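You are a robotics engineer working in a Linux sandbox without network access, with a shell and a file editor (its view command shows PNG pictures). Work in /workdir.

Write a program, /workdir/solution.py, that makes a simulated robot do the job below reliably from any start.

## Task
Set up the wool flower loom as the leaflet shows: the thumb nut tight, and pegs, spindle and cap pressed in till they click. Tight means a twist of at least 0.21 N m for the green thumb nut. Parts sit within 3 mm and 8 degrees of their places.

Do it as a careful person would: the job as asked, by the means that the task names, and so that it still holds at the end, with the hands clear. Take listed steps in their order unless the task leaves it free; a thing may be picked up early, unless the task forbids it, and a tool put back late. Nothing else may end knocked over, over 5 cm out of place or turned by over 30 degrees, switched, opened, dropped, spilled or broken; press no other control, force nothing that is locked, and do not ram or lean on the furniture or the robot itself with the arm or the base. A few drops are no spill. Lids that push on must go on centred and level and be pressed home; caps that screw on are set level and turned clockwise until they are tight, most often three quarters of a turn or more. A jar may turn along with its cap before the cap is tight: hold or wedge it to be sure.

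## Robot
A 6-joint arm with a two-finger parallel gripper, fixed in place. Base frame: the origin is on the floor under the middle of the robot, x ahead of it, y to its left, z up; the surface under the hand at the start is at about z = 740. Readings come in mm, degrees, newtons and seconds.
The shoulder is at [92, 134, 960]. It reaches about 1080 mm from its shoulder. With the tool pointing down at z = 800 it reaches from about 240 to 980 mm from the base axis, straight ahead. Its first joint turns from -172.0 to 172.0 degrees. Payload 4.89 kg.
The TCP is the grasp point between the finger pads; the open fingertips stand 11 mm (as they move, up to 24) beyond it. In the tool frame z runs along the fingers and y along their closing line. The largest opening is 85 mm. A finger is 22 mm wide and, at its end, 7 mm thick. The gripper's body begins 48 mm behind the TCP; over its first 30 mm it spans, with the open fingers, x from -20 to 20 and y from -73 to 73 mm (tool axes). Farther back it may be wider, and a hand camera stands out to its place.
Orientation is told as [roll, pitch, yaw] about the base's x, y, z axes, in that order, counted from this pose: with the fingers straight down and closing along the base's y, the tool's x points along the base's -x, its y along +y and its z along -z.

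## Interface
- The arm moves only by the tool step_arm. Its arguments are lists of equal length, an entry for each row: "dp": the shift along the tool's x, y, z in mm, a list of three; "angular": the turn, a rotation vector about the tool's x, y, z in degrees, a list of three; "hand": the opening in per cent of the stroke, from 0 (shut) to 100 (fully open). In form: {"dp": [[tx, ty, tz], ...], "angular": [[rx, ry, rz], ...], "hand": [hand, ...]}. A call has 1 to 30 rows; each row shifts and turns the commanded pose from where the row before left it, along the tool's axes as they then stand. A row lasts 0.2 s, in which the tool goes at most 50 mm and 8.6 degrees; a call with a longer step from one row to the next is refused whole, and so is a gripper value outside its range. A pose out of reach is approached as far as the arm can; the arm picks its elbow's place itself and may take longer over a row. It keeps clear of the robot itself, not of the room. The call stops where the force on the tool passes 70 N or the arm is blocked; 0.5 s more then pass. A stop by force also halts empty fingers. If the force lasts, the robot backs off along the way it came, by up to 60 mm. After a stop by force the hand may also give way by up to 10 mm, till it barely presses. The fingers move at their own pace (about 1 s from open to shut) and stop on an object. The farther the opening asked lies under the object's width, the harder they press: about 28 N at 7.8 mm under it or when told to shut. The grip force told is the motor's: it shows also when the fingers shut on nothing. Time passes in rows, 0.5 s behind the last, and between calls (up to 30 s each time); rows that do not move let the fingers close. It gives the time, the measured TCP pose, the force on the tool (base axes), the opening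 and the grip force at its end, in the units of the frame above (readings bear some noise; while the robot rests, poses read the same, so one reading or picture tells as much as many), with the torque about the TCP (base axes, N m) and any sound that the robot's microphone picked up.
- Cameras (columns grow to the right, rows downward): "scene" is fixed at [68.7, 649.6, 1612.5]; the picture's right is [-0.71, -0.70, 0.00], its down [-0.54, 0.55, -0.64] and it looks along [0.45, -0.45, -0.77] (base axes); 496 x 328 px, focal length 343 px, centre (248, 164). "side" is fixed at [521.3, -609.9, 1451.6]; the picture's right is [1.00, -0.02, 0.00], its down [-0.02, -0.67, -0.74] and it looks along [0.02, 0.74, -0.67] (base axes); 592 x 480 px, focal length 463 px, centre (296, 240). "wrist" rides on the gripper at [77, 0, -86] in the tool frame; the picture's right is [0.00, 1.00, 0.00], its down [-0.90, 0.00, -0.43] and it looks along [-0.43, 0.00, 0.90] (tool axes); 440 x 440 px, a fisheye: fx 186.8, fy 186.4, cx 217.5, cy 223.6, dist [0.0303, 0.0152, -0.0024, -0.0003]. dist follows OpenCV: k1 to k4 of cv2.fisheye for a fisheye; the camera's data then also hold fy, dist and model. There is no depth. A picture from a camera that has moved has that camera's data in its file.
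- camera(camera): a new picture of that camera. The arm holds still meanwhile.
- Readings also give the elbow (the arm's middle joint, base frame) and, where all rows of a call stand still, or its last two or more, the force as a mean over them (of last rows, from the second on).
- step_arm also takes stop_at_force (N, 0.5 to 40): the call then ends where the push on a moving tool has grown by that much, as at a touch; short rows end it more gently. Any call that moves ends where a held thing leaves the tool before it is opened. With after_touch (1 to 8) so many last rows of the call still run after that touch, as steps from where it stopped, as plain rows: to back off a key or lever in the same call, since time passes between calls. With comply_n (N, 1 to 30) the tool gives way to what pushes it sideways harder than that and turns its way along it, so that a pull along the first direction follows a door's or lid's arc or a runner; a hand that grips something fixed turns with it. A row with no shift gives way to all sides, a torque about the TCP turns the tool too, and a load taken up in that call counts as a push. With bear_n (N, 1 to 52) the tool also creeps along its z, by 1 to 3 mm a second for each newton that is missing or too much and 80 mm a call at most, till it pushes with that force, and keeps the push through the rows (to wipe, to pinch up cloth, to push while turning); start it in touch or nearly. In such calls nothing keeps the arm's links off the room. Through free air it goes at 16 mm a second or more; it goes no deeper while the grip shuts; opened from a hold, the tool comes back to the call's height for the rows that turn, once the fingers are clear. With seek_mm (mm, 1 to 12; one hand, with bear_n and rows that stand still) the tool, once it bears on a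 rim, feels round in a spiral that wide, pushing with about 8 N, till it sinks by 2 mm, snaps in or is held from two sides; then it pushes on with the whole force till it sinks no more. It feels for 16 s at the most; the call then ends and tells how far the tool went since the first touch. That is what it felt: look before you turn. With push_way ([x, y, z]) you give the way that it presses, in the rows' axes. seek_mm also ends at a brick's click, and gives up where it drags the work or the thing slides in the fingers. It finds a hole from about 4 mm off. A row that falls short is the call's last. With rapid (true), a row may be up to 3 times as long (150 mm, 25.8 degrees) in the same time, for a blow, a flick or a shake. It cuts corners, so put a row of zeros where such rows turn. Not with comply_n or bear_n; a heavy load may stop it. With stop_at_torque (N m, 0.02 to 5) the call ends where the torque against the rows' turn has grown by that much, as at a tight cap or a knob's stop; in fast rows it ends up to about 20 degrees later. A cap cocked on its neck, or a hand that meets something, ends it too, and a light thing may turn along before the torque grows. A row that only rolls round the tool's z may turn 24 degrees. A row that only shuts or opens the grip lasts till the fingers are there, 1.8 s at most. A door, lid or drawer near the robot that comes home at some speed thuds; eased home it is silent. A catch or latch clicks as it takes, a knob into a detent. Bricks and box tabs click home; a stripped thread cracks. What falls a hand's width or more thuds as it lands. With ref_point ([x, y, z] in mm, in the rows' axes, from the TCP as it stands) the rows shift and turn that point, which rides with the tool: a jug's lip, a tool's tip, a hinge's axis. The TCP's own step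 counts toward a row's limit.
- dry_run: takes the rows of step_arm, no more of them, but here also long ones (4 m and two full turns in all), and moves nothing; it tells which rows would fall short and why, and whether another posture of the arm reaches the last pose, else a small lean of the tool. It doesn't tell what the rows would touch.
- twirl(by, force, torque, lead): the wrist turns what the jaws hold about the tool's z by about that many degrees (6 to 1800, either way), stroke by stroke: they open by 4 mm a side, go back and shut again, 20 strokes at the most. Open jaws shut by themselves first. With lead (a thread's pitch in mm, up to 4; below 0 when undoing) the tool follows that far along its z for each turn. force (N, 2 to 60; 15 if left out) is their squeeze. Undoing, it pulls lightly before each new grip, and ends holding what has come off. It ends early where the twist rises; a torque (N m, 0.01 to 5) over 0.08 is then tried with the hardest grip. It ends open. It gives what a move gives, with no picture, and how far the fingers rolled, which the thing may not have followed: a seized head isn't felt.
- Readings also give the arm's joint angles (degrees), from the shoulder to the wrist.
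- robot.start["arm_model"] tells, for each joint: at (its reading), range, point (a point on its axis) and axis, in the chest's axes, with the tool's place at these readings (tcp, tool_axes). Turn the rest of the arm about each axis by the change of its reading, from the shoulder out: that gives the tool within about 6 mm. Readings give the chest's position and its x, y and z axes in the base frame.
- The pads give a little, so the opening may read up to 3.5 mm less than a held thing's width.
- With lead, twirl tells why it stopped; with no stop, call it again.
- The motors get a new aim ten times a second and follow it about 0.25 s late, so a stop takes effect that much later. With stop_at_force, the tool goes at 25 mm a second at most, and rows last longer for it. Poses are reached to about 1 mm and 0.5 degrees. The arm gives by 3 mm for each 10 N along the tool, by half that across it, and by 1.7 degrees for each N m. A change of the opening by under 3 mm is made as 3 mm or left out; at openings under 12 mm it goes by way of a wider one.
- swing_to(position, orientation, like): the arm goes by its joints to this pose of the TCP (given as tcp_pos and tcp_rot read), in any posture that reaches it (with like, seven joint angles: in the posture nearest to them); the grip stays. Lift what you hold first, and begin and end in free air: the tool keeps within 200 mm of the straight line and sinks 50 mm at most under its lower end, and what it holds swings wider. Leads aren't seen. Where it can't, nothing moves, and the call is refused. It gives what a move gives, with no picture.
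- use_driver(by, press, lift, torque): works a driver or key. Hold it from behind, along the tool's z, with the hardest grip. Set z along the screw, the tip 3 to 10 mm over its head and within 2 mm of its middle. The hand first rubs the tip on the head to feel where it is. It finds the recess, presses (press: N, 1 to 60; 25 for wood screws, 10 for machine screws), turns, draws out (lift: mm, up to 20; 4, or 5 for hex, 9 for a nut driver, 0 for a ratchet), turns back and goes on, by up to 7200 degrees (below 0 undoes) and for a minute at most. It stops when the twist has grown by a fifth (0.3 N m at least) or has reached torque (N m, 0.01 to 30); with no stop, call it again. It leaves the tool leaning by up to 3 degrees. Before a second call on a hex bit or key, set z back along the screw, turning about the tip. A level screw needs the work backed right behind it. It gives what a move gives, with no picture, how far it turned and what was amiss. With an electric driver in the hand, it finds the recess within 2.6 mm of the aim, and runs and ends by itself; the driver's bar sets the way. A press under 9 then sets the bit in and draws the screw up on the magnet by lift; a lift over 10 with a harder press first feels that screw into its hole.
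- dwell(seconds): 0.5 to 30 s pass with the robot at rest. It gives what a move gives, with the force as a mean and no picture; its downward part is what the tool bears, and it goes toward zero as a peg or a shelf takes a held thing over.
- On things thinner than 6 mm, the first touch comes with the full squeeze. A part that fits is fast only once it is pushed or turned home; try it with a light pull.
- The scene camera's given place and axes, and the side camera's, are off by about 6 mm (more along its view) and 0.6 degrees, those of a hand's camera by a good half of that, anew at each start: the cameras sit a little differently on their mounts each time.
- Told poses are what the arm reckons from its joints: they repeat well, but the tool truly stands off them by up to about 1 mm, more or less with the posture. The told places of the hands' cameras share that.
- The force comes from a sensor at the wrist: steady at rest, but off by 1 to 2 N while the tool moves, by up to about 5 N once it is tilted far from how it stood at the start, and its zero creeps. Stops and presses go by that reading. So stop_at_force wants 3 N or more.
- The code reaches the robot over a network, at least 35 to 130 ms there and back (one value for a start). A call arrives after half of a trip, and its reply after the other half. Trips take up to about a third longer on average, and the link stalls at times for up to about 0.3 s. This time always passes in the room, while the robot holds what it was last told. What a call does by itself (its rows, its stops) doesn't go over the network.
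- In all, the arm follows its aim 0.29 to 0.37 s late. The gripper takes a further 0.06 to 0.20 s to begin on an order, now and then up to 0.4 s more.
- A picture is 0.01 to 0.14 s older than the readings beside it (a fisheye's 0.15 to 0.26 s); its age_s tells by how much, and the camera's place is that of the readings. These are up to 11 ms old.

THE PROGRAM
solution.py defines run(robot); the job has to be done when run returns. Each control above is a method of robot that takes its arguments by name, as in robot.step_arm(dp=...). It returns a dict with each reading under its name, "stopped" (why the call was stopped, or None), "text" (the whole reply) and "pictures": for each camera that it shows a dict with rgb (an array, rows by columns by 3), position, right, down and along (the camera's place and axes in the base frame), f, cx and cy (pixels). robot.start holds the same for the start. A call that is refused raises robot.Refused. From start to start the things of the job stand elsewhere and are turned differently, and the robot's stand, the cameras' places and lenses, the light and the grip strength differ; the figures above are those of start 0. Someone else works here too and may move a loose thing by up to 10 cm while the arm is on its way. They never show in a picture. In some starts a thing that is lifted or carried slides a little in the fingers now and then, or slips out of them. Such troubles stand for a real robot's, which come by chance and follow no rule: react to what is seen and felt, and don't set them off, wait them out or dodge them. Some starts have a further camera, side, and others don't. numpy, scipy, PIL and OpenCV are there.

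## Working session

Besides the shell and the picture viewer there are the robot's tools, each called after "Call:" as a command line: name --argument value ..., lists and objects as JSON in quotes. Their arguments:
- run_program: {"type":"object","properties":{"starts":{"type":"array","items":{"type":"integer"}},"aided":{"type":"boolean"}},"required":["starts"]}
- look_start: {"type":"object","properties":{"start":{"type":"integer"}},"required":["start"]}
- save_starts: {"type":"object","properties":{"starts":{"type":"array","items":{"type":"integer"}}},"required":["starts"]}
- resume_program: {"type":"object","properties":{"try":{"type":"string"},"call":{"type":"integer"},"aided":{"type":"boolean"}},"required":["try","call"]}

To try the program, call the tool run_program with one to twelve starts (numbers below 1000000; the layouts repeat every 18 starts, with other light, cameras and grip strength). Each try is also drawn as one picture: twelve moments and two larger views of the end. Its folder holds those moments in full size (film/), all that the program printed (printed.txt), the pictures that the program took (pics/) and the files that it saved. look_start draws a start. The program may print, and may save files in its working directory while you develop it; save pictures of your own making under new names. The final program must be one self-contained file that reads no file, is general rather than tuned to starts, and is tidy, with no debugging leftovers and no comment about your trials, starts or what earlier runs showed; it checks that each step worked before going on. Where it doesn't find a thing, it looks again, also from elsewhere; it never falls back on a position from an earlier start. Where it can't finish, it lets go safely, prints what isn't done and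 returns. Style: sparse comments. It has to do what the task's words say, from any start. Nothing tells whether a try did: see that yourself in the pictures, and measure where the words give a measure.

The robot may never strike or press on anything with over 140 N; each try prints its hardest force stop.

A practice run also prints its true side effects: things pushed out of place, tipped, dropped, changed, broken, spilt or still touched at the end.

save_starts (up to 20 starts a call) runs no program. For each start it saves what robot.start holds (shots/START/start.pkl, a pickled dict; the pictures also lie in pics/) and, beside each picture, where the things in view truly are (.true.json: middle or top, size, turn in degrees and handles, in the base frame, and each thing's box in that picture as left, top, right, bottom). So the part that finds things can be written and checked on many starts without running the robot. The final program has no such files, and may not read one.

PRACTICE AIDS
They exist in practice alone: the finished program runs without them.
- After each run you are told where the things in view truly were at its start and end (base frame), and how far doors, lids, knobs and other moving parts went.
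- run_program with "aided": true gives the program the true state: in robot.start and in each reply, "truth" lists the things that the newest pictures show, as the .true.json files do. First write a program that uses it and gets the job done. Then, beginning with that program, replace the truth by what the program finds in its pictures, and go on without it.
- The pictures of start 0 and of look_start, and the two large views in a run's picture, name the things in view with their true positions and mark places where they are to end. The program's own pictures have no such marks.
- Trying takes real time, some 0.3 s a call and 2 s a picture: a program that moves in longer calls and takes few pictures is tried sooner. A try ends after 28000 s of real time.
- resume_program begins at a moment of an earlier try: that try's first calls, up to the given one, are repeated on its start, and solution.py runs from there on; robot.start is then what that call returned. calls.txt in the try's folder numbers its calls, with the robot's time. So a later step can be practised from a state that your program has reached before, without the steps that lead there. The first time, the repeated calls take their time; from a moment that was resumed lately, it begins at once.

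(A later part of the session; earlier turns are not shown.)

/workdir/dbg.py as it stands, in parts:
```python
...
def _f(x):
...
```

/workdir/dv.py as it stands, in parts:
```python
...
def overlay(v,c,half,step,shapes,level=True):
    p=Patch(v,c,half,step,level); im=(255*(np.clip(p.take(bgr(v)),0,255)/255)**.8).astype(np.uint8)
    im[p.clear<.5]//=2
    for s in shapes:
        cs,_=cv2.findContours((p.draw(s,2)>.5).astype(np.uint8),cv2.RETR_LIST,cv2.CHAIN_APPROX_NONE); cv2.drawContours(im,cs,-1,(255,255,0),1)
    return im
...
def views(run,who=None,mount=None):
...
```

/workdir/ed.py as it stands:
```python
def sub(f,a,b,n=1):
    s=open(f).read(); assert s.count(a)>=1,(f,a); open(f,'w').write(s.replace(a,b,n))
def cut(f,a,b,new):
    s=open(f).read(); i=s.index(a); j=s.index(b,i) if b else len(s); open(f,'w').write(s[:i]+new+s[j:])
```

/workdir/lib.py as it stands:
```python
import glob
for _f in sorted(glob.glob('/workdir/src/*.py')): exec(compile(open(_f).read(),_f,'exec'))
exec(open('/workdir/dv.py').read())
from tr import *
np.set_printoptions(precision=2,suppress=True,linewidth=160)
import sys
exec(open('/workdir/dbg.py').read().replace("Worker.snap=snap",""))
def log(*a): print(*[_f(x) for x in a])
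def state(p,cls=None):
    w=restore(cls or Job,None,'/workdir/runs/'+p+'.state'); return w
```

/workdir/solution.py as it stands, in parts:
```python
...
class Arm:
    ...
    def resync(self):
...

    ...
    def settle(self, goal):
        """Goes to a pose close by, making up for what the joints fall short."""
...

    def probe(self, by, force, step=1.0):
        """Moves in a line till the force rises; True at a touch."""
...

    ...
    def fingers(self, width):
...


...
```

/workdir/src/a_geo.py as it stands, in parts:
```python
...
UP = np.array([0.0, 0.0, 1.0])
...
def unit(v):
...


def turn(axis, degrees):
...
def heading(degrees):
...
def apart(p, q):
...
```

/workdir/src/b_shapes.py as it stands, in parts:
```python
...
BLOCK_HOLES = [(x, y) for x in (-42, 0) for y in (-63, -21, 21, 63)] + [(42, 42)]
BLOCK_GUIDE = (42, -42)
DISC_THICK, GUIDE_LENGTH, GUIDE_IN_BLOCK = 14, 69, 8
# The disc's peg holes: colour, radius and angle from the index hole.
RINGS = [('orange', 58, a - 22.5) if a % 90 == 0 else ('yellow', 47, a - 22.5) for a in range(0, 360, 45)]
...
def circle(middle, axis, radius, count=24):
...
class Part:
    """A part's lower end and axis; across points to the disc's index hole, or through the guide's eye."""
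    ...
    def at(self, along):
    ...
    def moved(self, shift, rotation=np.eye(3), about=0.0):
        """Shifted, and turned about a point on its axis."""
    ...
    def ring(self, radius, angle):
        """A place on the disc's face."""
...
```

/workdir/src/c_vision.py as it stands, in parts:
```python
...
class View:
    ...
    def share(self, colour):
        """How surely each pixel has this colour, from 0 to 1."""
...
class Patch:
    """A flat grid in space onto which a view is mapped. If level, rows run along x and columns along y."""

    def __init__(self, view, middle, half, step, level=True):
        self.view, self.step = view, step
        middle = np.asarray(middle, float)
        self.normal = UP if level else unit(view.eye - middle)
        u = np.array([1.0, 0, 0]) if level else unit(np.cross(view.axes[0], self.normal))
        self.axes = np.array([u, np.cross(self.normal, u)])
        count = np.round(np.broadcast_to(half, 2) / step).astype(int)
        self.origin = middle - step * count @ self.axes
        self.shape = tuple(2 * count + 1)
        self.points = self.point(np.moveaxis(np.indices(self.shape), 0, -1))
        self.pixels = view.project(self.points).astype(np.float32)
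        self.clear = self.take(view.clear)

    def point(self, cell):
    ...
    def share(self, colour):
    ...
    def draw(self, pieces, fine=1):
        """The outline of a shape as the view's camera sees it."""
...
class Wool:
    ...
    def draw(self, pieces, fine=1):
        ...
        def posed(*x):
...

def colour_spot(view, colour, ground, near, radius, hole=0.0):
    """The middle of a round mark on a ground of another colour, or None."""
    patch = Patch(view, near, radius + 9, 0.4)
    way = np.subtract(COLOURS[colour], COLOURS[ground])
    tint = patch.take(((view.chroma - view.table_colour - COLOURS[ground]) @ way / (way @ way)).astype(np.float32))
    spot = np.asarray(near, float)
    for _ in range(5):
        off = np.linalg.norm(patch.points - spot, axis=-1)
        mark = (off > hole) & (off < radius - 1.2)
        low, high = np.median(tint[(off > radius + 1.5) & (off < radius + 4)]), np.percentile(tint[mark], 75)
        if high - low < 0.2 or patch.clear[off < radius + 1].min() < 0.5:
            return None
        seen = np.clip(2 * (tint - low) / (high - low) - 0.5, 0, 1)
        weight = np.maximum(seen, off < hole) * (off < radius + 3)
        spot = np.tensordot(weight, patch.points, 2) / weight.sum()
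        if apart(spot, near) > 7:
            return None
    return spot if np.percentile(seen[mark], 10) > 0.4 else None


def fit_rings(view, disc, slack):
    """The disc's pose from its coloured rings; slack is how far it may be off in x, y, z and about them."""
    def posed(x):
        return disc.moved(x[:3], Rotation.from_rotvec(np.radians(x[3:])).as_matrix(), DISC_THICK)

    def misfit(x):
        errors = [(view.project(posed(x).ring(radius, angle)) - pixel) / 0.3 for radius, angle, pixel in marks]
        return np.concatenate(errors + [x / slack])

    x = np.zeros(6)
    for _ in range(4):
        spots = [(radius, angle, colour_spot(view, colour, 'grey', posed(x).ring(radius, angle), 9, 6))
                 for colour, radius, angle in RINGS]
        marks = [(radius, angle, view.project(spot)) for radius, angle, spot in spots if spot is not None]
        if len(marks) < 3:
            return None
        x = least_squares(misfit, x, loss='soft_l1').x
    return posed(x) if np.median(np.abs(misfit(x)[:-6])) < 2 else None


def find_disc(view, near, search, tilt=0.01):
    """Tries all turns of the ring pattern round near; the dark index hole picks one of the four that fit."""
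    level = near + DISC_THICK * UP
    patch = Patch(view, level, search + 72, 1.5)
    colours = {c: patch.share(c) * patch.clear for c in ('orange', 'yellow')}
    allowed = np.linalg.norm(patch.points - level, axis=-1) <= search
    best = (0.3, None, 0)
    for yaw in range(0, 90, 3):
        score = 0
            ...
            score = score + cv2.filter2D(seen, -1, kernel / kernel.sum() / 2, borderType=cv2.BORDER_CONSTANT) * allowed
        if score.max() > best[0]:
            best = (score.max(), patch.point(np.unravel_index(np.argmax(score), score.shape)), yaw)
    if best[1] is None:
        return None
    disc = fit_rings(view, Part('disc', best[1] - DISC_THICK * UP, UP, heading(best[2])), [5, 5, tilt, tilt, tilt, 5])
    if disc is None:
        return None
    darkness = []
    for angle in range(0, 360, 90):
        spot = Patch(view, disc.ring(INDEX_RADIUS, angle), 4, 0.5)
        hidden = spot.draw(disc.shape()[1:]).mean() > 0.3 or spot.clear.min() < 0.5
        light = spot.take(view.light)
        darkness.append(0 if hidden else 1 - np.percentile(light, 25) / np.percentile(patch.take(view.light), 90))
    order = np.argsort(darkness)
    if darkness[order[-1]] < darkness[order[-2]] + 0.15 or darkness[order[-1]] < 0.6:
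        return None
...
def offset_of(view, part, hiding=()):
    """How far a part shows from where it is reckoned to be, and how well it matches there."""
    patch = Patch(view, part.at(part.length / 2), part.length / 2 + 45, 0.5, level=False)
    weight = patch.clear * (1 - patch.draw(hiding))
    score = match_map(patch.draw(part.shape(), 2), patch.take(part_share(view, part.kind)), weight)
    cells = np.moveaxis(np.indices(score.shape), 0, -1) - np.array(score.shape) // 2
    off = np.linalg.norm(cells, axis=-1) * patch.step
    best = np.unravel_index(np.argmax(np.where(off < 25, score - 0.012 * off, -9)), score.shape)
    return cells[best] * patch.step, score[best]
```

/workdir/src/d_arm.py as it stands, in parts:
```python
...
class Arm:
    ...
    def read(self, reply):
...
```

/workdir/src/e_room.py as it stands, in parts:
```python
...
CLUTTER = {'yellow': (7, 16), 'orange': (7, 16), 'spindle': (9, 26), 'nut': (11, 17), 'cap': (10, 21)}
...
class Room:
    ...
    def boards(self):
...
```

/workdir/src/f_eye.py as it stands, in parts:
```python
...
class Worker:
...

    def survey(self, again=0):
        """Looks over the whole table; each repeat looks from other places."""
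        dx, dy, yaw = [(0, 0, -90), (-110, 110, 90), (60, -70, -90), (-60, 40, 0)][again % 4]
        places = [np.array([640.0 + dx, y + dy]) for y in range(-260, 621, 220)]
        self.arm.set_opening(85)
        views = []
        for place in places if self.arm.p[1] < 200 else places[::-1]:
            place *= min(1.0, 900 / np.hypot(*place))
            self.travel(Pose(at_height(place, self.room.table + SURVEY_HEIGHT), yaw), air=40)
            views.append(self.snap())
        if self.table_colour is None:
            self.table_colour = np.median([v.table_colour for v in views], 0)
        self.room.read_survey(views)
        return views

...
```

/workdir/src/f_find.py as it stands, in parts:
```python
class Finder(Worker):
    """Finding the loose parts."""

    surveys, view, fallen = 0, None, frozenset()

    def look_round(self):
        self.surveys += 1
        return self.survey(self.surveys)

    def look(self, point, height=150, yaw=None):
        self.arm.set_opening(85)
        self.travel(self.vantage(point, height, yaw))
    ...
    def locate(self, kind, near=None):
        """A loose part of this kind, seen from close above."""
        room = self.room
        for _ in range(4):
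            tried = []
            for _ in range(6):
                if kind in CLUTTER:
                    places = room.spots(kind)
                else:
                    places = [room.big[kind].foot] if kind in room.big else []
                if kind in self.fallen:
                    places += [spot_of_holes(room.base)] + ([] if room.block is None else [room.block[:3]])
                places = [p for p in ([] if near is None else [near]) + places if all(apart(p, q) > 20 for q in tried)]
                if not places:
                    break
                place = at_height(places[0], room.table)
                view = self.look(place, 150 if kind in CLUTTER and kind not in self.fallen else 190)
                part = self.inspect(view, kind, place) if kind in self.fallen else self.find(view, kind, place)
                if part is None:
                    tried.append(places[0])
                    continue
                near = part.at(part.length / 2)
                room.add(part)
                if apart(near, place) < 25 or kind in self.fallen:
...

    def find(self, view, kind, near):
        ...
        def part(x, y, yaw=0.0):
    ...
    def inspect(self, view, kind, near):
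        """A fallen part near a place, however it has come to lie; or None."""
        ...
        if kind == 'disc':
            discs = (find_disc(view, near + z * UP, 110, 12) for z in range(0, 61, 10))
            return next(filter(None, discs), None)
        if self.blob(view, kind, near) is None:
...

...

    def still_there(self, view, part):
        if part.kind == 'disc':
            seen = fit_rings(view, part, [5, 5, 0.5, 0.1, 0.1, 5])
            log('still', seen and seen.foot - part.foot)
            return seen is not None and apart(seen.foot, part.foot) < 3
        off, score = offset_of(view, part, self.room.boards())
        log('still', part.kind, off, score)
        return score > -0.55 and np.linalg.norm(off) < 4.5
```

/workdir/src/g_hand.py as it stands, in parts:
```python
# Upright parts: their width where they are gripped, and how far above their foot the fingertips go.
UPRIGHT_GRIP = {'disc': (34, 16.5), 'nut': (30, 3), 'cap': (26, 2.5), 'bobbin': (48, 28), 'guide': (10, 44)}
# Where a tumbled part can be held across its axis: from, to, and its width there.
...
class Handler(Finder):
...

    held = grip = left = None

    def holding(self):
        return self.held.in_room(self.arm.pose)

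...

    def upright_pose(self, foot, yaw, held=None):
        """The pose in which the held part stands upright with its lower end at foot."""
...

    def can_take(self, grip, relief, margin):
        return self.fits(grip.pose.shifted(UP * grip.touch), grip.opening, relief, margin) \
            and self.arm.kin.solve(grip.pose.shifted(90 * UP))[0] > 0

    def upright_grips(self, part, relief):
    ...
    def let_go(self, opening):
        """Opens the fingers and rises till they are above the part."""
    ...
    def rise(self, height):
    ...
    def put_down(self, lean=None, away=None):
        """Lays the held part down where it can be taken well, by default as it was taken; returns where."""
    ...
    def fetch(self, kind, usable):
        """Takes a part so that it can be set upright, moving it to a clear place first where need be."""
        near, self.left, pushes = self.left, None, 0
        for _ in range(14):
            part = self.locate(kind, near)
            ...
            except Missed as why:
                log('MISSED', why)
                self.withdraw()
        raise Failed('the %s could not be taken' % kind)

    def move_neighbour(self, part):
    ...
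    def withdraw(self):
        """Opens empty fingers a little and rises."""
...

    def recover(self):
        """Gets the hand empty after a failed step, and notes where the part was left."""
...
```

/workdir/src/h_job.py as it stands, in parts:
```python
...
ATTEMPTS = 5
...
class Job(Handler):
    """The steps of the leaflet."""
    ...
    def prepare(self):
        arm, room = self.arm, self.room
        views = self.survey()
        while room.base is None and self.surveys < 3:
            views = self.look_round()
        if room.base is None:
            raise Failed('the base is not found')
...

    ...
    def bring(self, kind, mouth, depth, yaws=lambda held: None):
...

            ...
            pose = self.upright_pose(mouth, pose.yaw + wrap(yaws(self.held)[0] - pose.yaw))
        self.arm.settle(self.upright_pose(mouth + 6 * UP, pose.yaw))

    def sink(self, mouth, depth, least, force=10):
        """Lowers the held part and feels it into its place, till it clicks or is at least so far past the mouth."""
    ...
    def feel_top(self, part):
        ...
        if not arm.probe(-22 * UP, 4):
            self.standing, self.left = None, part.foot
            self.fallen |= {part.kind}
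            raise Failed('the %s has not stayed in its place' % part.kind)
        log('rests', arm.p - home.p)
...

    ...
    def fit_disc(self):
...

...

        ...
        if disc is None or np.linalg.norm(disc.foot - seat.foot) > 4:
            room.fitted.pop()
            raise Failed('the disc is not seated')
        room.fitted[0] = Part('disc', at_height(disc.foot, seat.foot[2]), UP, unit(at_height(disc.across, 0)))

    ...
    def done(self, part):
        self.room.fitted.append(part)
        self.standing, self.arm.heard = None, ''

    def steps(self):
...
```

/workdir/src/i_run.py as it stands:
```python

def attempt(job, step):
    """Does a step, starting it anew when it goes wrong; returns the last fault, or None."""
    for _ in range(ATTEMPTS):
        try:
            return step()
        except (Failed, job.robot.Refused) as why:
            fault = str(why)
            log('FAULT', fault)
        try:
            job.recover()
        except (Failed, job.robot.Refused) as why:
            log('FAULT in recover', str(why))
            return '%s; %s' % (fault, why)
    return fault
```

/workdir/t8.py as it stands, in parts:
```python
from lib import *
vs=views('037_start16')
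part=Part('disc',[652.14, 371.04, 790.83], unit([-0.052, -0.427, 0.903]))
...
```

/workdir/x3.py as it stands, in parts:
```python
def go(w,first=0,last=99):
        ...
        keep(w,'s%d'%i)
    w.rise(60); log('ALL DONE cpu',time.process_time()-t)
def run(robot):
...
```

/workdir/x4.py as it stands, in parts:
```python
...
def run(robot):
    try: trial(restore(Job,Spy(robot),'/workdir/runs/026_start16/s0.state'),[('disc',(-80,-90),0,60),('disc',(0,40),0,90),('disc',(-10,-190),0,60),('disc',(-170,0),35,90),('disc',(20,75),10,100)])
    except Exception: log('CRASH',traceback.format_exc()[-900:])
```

View /workdir/v/a.png

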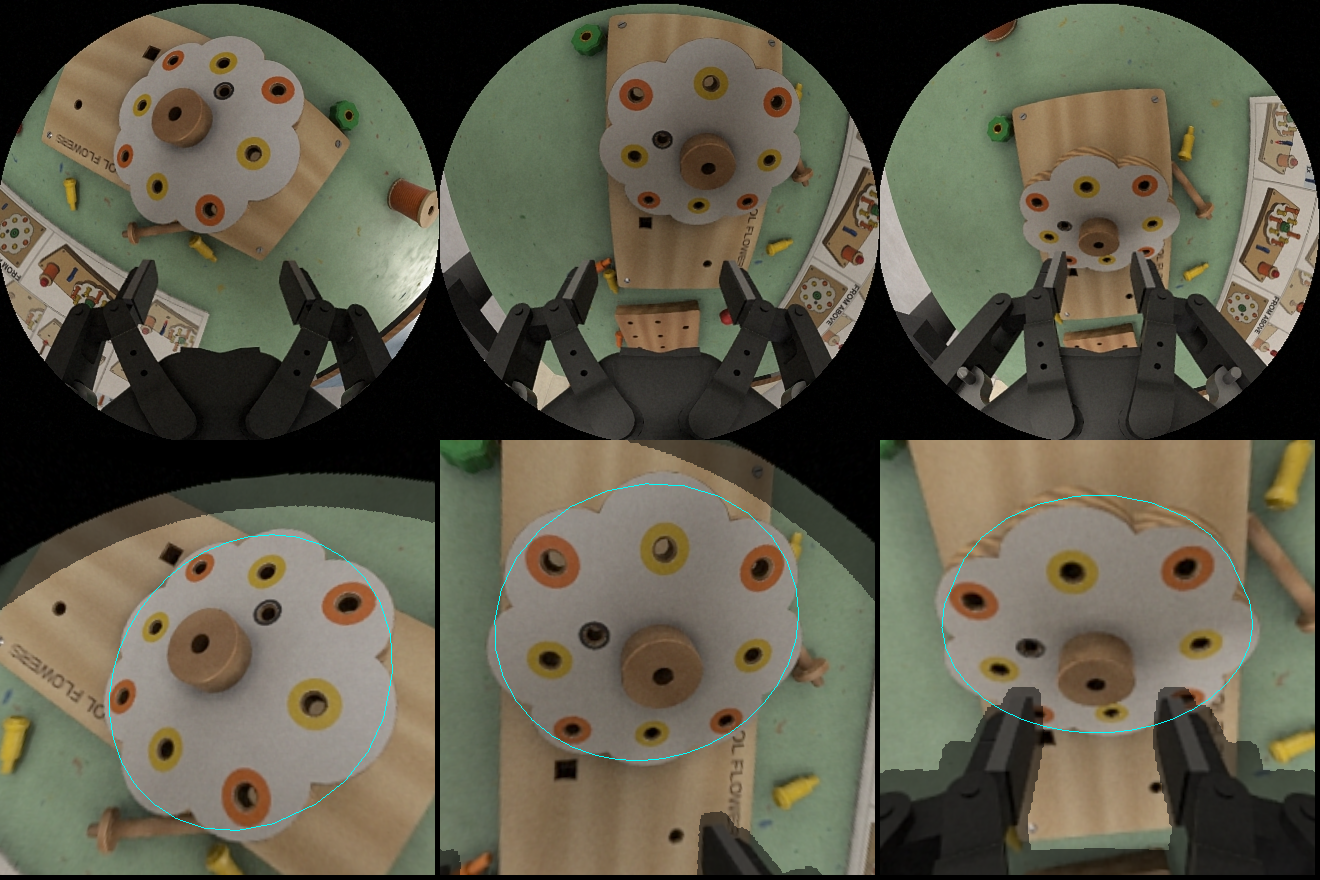

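```bash
cd /workdir && cat > e1.py <<'E'
from ed import *
sub('src/c_vision.py','''    """A flat grid in space onto which a view is mapped. If level, rows run along x and columns along y."""

    def __init__(self, view, middle, half, step, level=True):''','''    """A flat grid in space onto which a view is mapped; with no normal it faces the camera."""

    def __init__(self, view, middle, half, step, normal=UP):''')
sub('src/c_vision.py','''        self.normal = UP if level else unit(view.eye - middle)
        u = np.array([1.0, 0, 0]) if level else unit(np.cross(view.axes[0], self.normal))
''','''        self.normal = unit(view.eye - middle) if normal is None else normal
        u = unit(np.cross(view.axes[0] if normal is None else heading(90), self.normal))
''')
import re
for f in ('src/c_vision.py','src/f_find.py'):
    s=open(f).read().replace('level=False','None'); open(f,'w').write(s)
sub('dv.py','p=Patch(v,c,half,step,level)','p=Patch(v,c,half,step,UP if level else None)')
sub('src/c_vision.py','''def colour_spot(view, colour, ground, near, radius, hole=0.0):''','''def colour_spot(view, colour, ground, near, radius, hole=0.0, normal=UP):''')
sub('src/c_vision.py','patch = Patch(view, near, radius + 9, 0.4)','patch = Patch(view, near, radius + 9, 0.4, normal)')
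sub('src/c_vision.py',"posed(x).ring(radius, angle), 9, 6))","posed(x).ring(radius, angle), 9, 6, posed(x).axis))")
cut('src/c_vision.py','def find_disc(','    darkness = []','''def find_disc(view, near, search, axis=UP, tilt=0.01):
    """Tries all turns of the ring pattern round near; the dark index hole picks one of the four that fit."""
    face = near + DISC_THICK * axis
    patch = Patch(view, face, search + 72, 1.5, axis)
    colours = {c: patch.share(c) * patch.clear for c in ('orange', 'yellow')}
    allowed = np.linalg.norm(patch.points - face, axis=-1) <= search
    best, disc = 0.3, None
    for yaw in range(0, 90, 3):
        score, guess = 0, Part('disc', near, axis, turn(axis, yaw) @ patch.axes[0])
        for colour, seen in colours.items():
            kernel = patch.draw([circle(guess.ring(r, a), axis, 9) for c, r, a in RINGS if c == colour])
            score = score + cv2.filter2D(seen, -1, kernel / kernel.sum() / 2, borderType=cv2.BORDER_CONSTANT) * allowed
        if score.max() > best:
            best, disc = score.max(), guess.moved(patch.point(np.unravel_index(np.argmax(score), score.shape)) - face)
    disc = disc and fit_rings(view, disc, [5, 5, tilt, tilt, tilt, 5])
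    if disc is None:
        return None
''')
sub('src/f_find.py','''            discs = (find_disc(view, near + z * UP, 110, 12) for z in range(0, 61, 10))
''','''            axes = [UP] + [unit(UP + 0.4 * heading(a)) for a in range(0, 360, 60)]
            discs = (find_disc(view, near + z * UP, 110, axis, 12) for axis in axes for z in range(0, 76, 15))
''')
sub('src/f_find.py',"view = self.look(place, 150 if kind in CLUTTER and kind not in self.fallen else 190)","view = self.look(place, 230 if kind in self.fallen else 150 if kind in CLUTTER else 190)")
sub('src/f_find.py',"surveys, view, fallen = 0, None, frozenset()","surveys, view, doubted, fallen = 0, None, None, frozenset()")
cut('src/f_find.py','    def still_there(',None,'''    def still_there(self, view, part):
        """A quick check; it is not heeded twice running for a part that was found again where it had been."""
        if part.kind == 'disc':
            seen = fit_rings(view, part, [5, 5, 0.5, 0.1, 0.1, 5])
            log('still', seen and seen.foot - part.foot)
            there = seen is not None and apart(seen.foot, part.foot) < 3
        else:
            off, score = offset_of(view, part, self.room.boards())
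            log('still', part.kind, off, score)
            there = score > -0.55 and np.linalg.norm(off) < 4.5
        there = there or self.doubted is not None and apart(self.doubted, part.at(part.length / 2)) < 2
        self.doubted = None if there else part.at(part.length / 2)
        return there
''')
sub('src/g_hand.py','''    held = grip = left = None
''','''    held = grip = left = None
    failed = ()
''')
sub('src/g_hand.py','''    def can_take(self, grip, relief, margin):
''','''    def can_take(self, grip, relief, margin):
        if any(apart(grip.pose.p, pose.p) < 5 and abs(grip.pose.R[:, 1] @ pose.R[:, 1]) > 0.92 for pose in self.failed):
            return False
''')
sub('src/g_hand.py','''        near, self.left, pushes = self.left, None, 0
''','''        near, self.left, self.failed, pushes = self.left, None, (), 0
''')
sub('src/g_hand.py','''                log('MISSED', why)
''','''                log('MISSED', why)
                if grip and self.doubted is None:
                    self.failed += (grip.pose,)
''')
E
python3 e1.py; cat > t7.py <<'E'
from lib import *
from lib import _f
import time
vs=views('037_start16'); w=state('026_start16/s0')
for i,near in ((3,[575,260,740]),(7,[420,340,740]),(9,[655,390,740]),(10,[655,390,740]),(11,[655,390,740]),(17,[655,390,740]),(24,[655,390,740]),(25,[655,390,740])):
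    t=time.time(); p=w.inspect(vs[i-1],'disc',np.array(near,float)); print(i,_f(p),time.time()-t)
print(w.still_there(vs[24],w.inspect(vs[23],'disc',np.array(near,float))))
print(_f(w.find(vs[0],'disc',np.array([700,616,739.9]))))
E
python3 t7.py
```

```text
3 ('disc', [574.02, 259.73, 761.64], [-0.163, -0.0, 0.987], 169.9) 0.6356172561645508
7 ('disc', [420.6, 340.83, 739.55], [0.003, 0.004, 1.0], 170.0) 0.6452994346618652
9 ('disc', [652.07, 370.93, 791.19], [-0.056, -0.423, 0.904], 162.3) 14.248139142990112
10 ('disc', [652.34, 370.94, 791.17], [-0.053, -0.425, 0.904], 162.4) 12.948299407958984
11 None 13.442752599716187
17 ('disc', [652.2, 370.77, 791.31], [-0.056, -0.426, 0.903], 162.4) 10.883613348007202
24 ('disc', [652.14, 370.66, 791.15], [-0.054, -0.429, 0.902], 162.3) 9.872825622558594
25 None 13.45127272605896
still [-0.55, 0.29, -0.38]
True
('disc', [700.31, 616.05, 739.9], [0.0, 0.0, 1.0], -173.3)/workdir/src/c_vision.py:277: RuntimeWarning: invalid value encountered in divide
  score = score + cv2.filter2D(seen, -1, kernel / kernel.sum() / 2, borderType=cv2.BORDER_CONSTANT) * allowed
```

```bash
cd /workdir && cat > e1.py <<'E'
from ed import *
sub('src/c_vision.py',"kernel / kernel.sum() / 2, borderType","kernel / (2 * kernel.sum() + 1), borderType")
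sub('src/f_find.py','''        self.surveys += 1
        return self.survey(self.surveys)''','''        self.surveys += 1
        return self.survey(self.surveys - 1)''')
sub('src/f_find.py','''        for _ in range(4):
            tried = []
''','''        for again in range(5):
            if again == 2:
                self.fallen |= {kind}
            tried = []
''')
sub('src/f_eye.py',"def survey(self, again=0):","def survey(self, again):")
sub('src/h_job.py','''        views = self.survey()
        while room.base is None and self.surveys < 3:
            views = self.look_round()
''','''        room.base = None
        views = self.look_round()
''')
sub('src/g_hand.py',"'bobbin': (48, 28), 'guide': (10, 44)}","'bobbin': (48, 28), 'guide': (10, 44),\n                'yellow': (16, 28), 'orange': (16, 44), 'spindle': (10, 60)}")
cut('src/g_hand.py','    def recover(self):',None,'''    def lose(self, part):
        """Notes that a part may have fallen about there."""
        self.left = part.at(part.length / 2)
        self.fallen |= {part.kind}

    def recover(self):
        """Gets the hand empty after a failed step."""
        arm = self.arm
        arm.resync()
        if self.held is not None:
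            arm.fingers(0)
            if arm.opening > 3:
                self.rise(15)
                self.left = self.put_down()
                return
            self.lose(self.holding())
        self.withdraw()

    def retire(self):
        """Takes the hand away; what it still holds is first set down on whatever is below."""
        self.arm.resync()
        if self.held is not None:
            self.arm.probe((self.room.table - self.arm.p[2]) * UP, 4, 4)
            self.let_go(self.arm.opening + 15)
        self.rise(80)
''')
sub('src/h_job.py','''            self.standing, self.left = None, part.foot
            self.fallen |= {part.kind}
''','''            self.standing = None
            self.lose(part)
''')
sub('src/h_job.py','''            room.fitted.pop()
''','''            self.lose(room.fitted.pop())
''')
sub('src/h_job.py','''        self.arm.settle(self.upright_pose(mouth + 6 * UP, pose.yaw))
''','''        self.arm.settle(self.upright_pose(mouth + 6 * UP, pose.yaw))
        self.arm.heard = ''
''')
sub('src/h_job.py','''        self.standing, self.arm.heard = None, ''
''','''        self.standing = None
        self.fallen -= {part.kind}
''')
open('src/i_run.py','w').write('''def attempt(job, step):
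    """Does a step, starting it anew when it goes wrong; returns the last fault, or None."""
    fault = None
    for _ in range(ATTEMPTS):
        try:
            if fault:
                job.recover()
            return step()
        except (Failed, job.robot.Refused, ValueError, cv2.error) as why:
            fault = str(why)
            log('FAULT', fault, '' if isinstance(why, Failed) else 'CRASH ' + traceback.format_exc()[-700:])
    return fault


def run(robot):
    job = Job(robot)
    steps = job.steps()
    for number, (_, step) in enumerate(steps):
        fault = attempt(job, step)
        if fault:
            print('Stopped because %s. Not done: %s.' % (fault, ', '.join(name for name, _ in steps[number:])))
            attempt(job, job.recover)
            break
    else:
        print('The loom is set up.')
    job.retire()
''')
sub('src/b_shapes.py',"BLOCK_GUIDE = (42, -42)\n","")
E
python3 e1.py; grep -n BLOCK_GUIDE src/*; sed -i 's/w.rise(60); log/w.retire(); log/' x3.py
cat > final.py <<'E'
"""dev: builds the clean solution.py from src (drops log lines)."""
import glob,re,subprocess
parts=[open(f).read().strip('\n') for f in sorted(glob.glob('/workdir/src/*.py'))]
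s='\n\n\n'.join(parts)+'\n'
s=''.join(l for l in s.splitlines(True) if not l.lstrip().startswith('log('))
open('/workdir/solution.py','w').write(s)
compile(s,'solution.py','exec'); print(len(s.splitlines()),'lines; longest',max(map(len,s.splitlines())))
E
python3 final.py; python3 -m pyflakes solution.py 2>&1 | head; ./build.sh dbg.py x3.py
```

```text
1894 lines; longest 147
python3.13: No module named pyflakes
```

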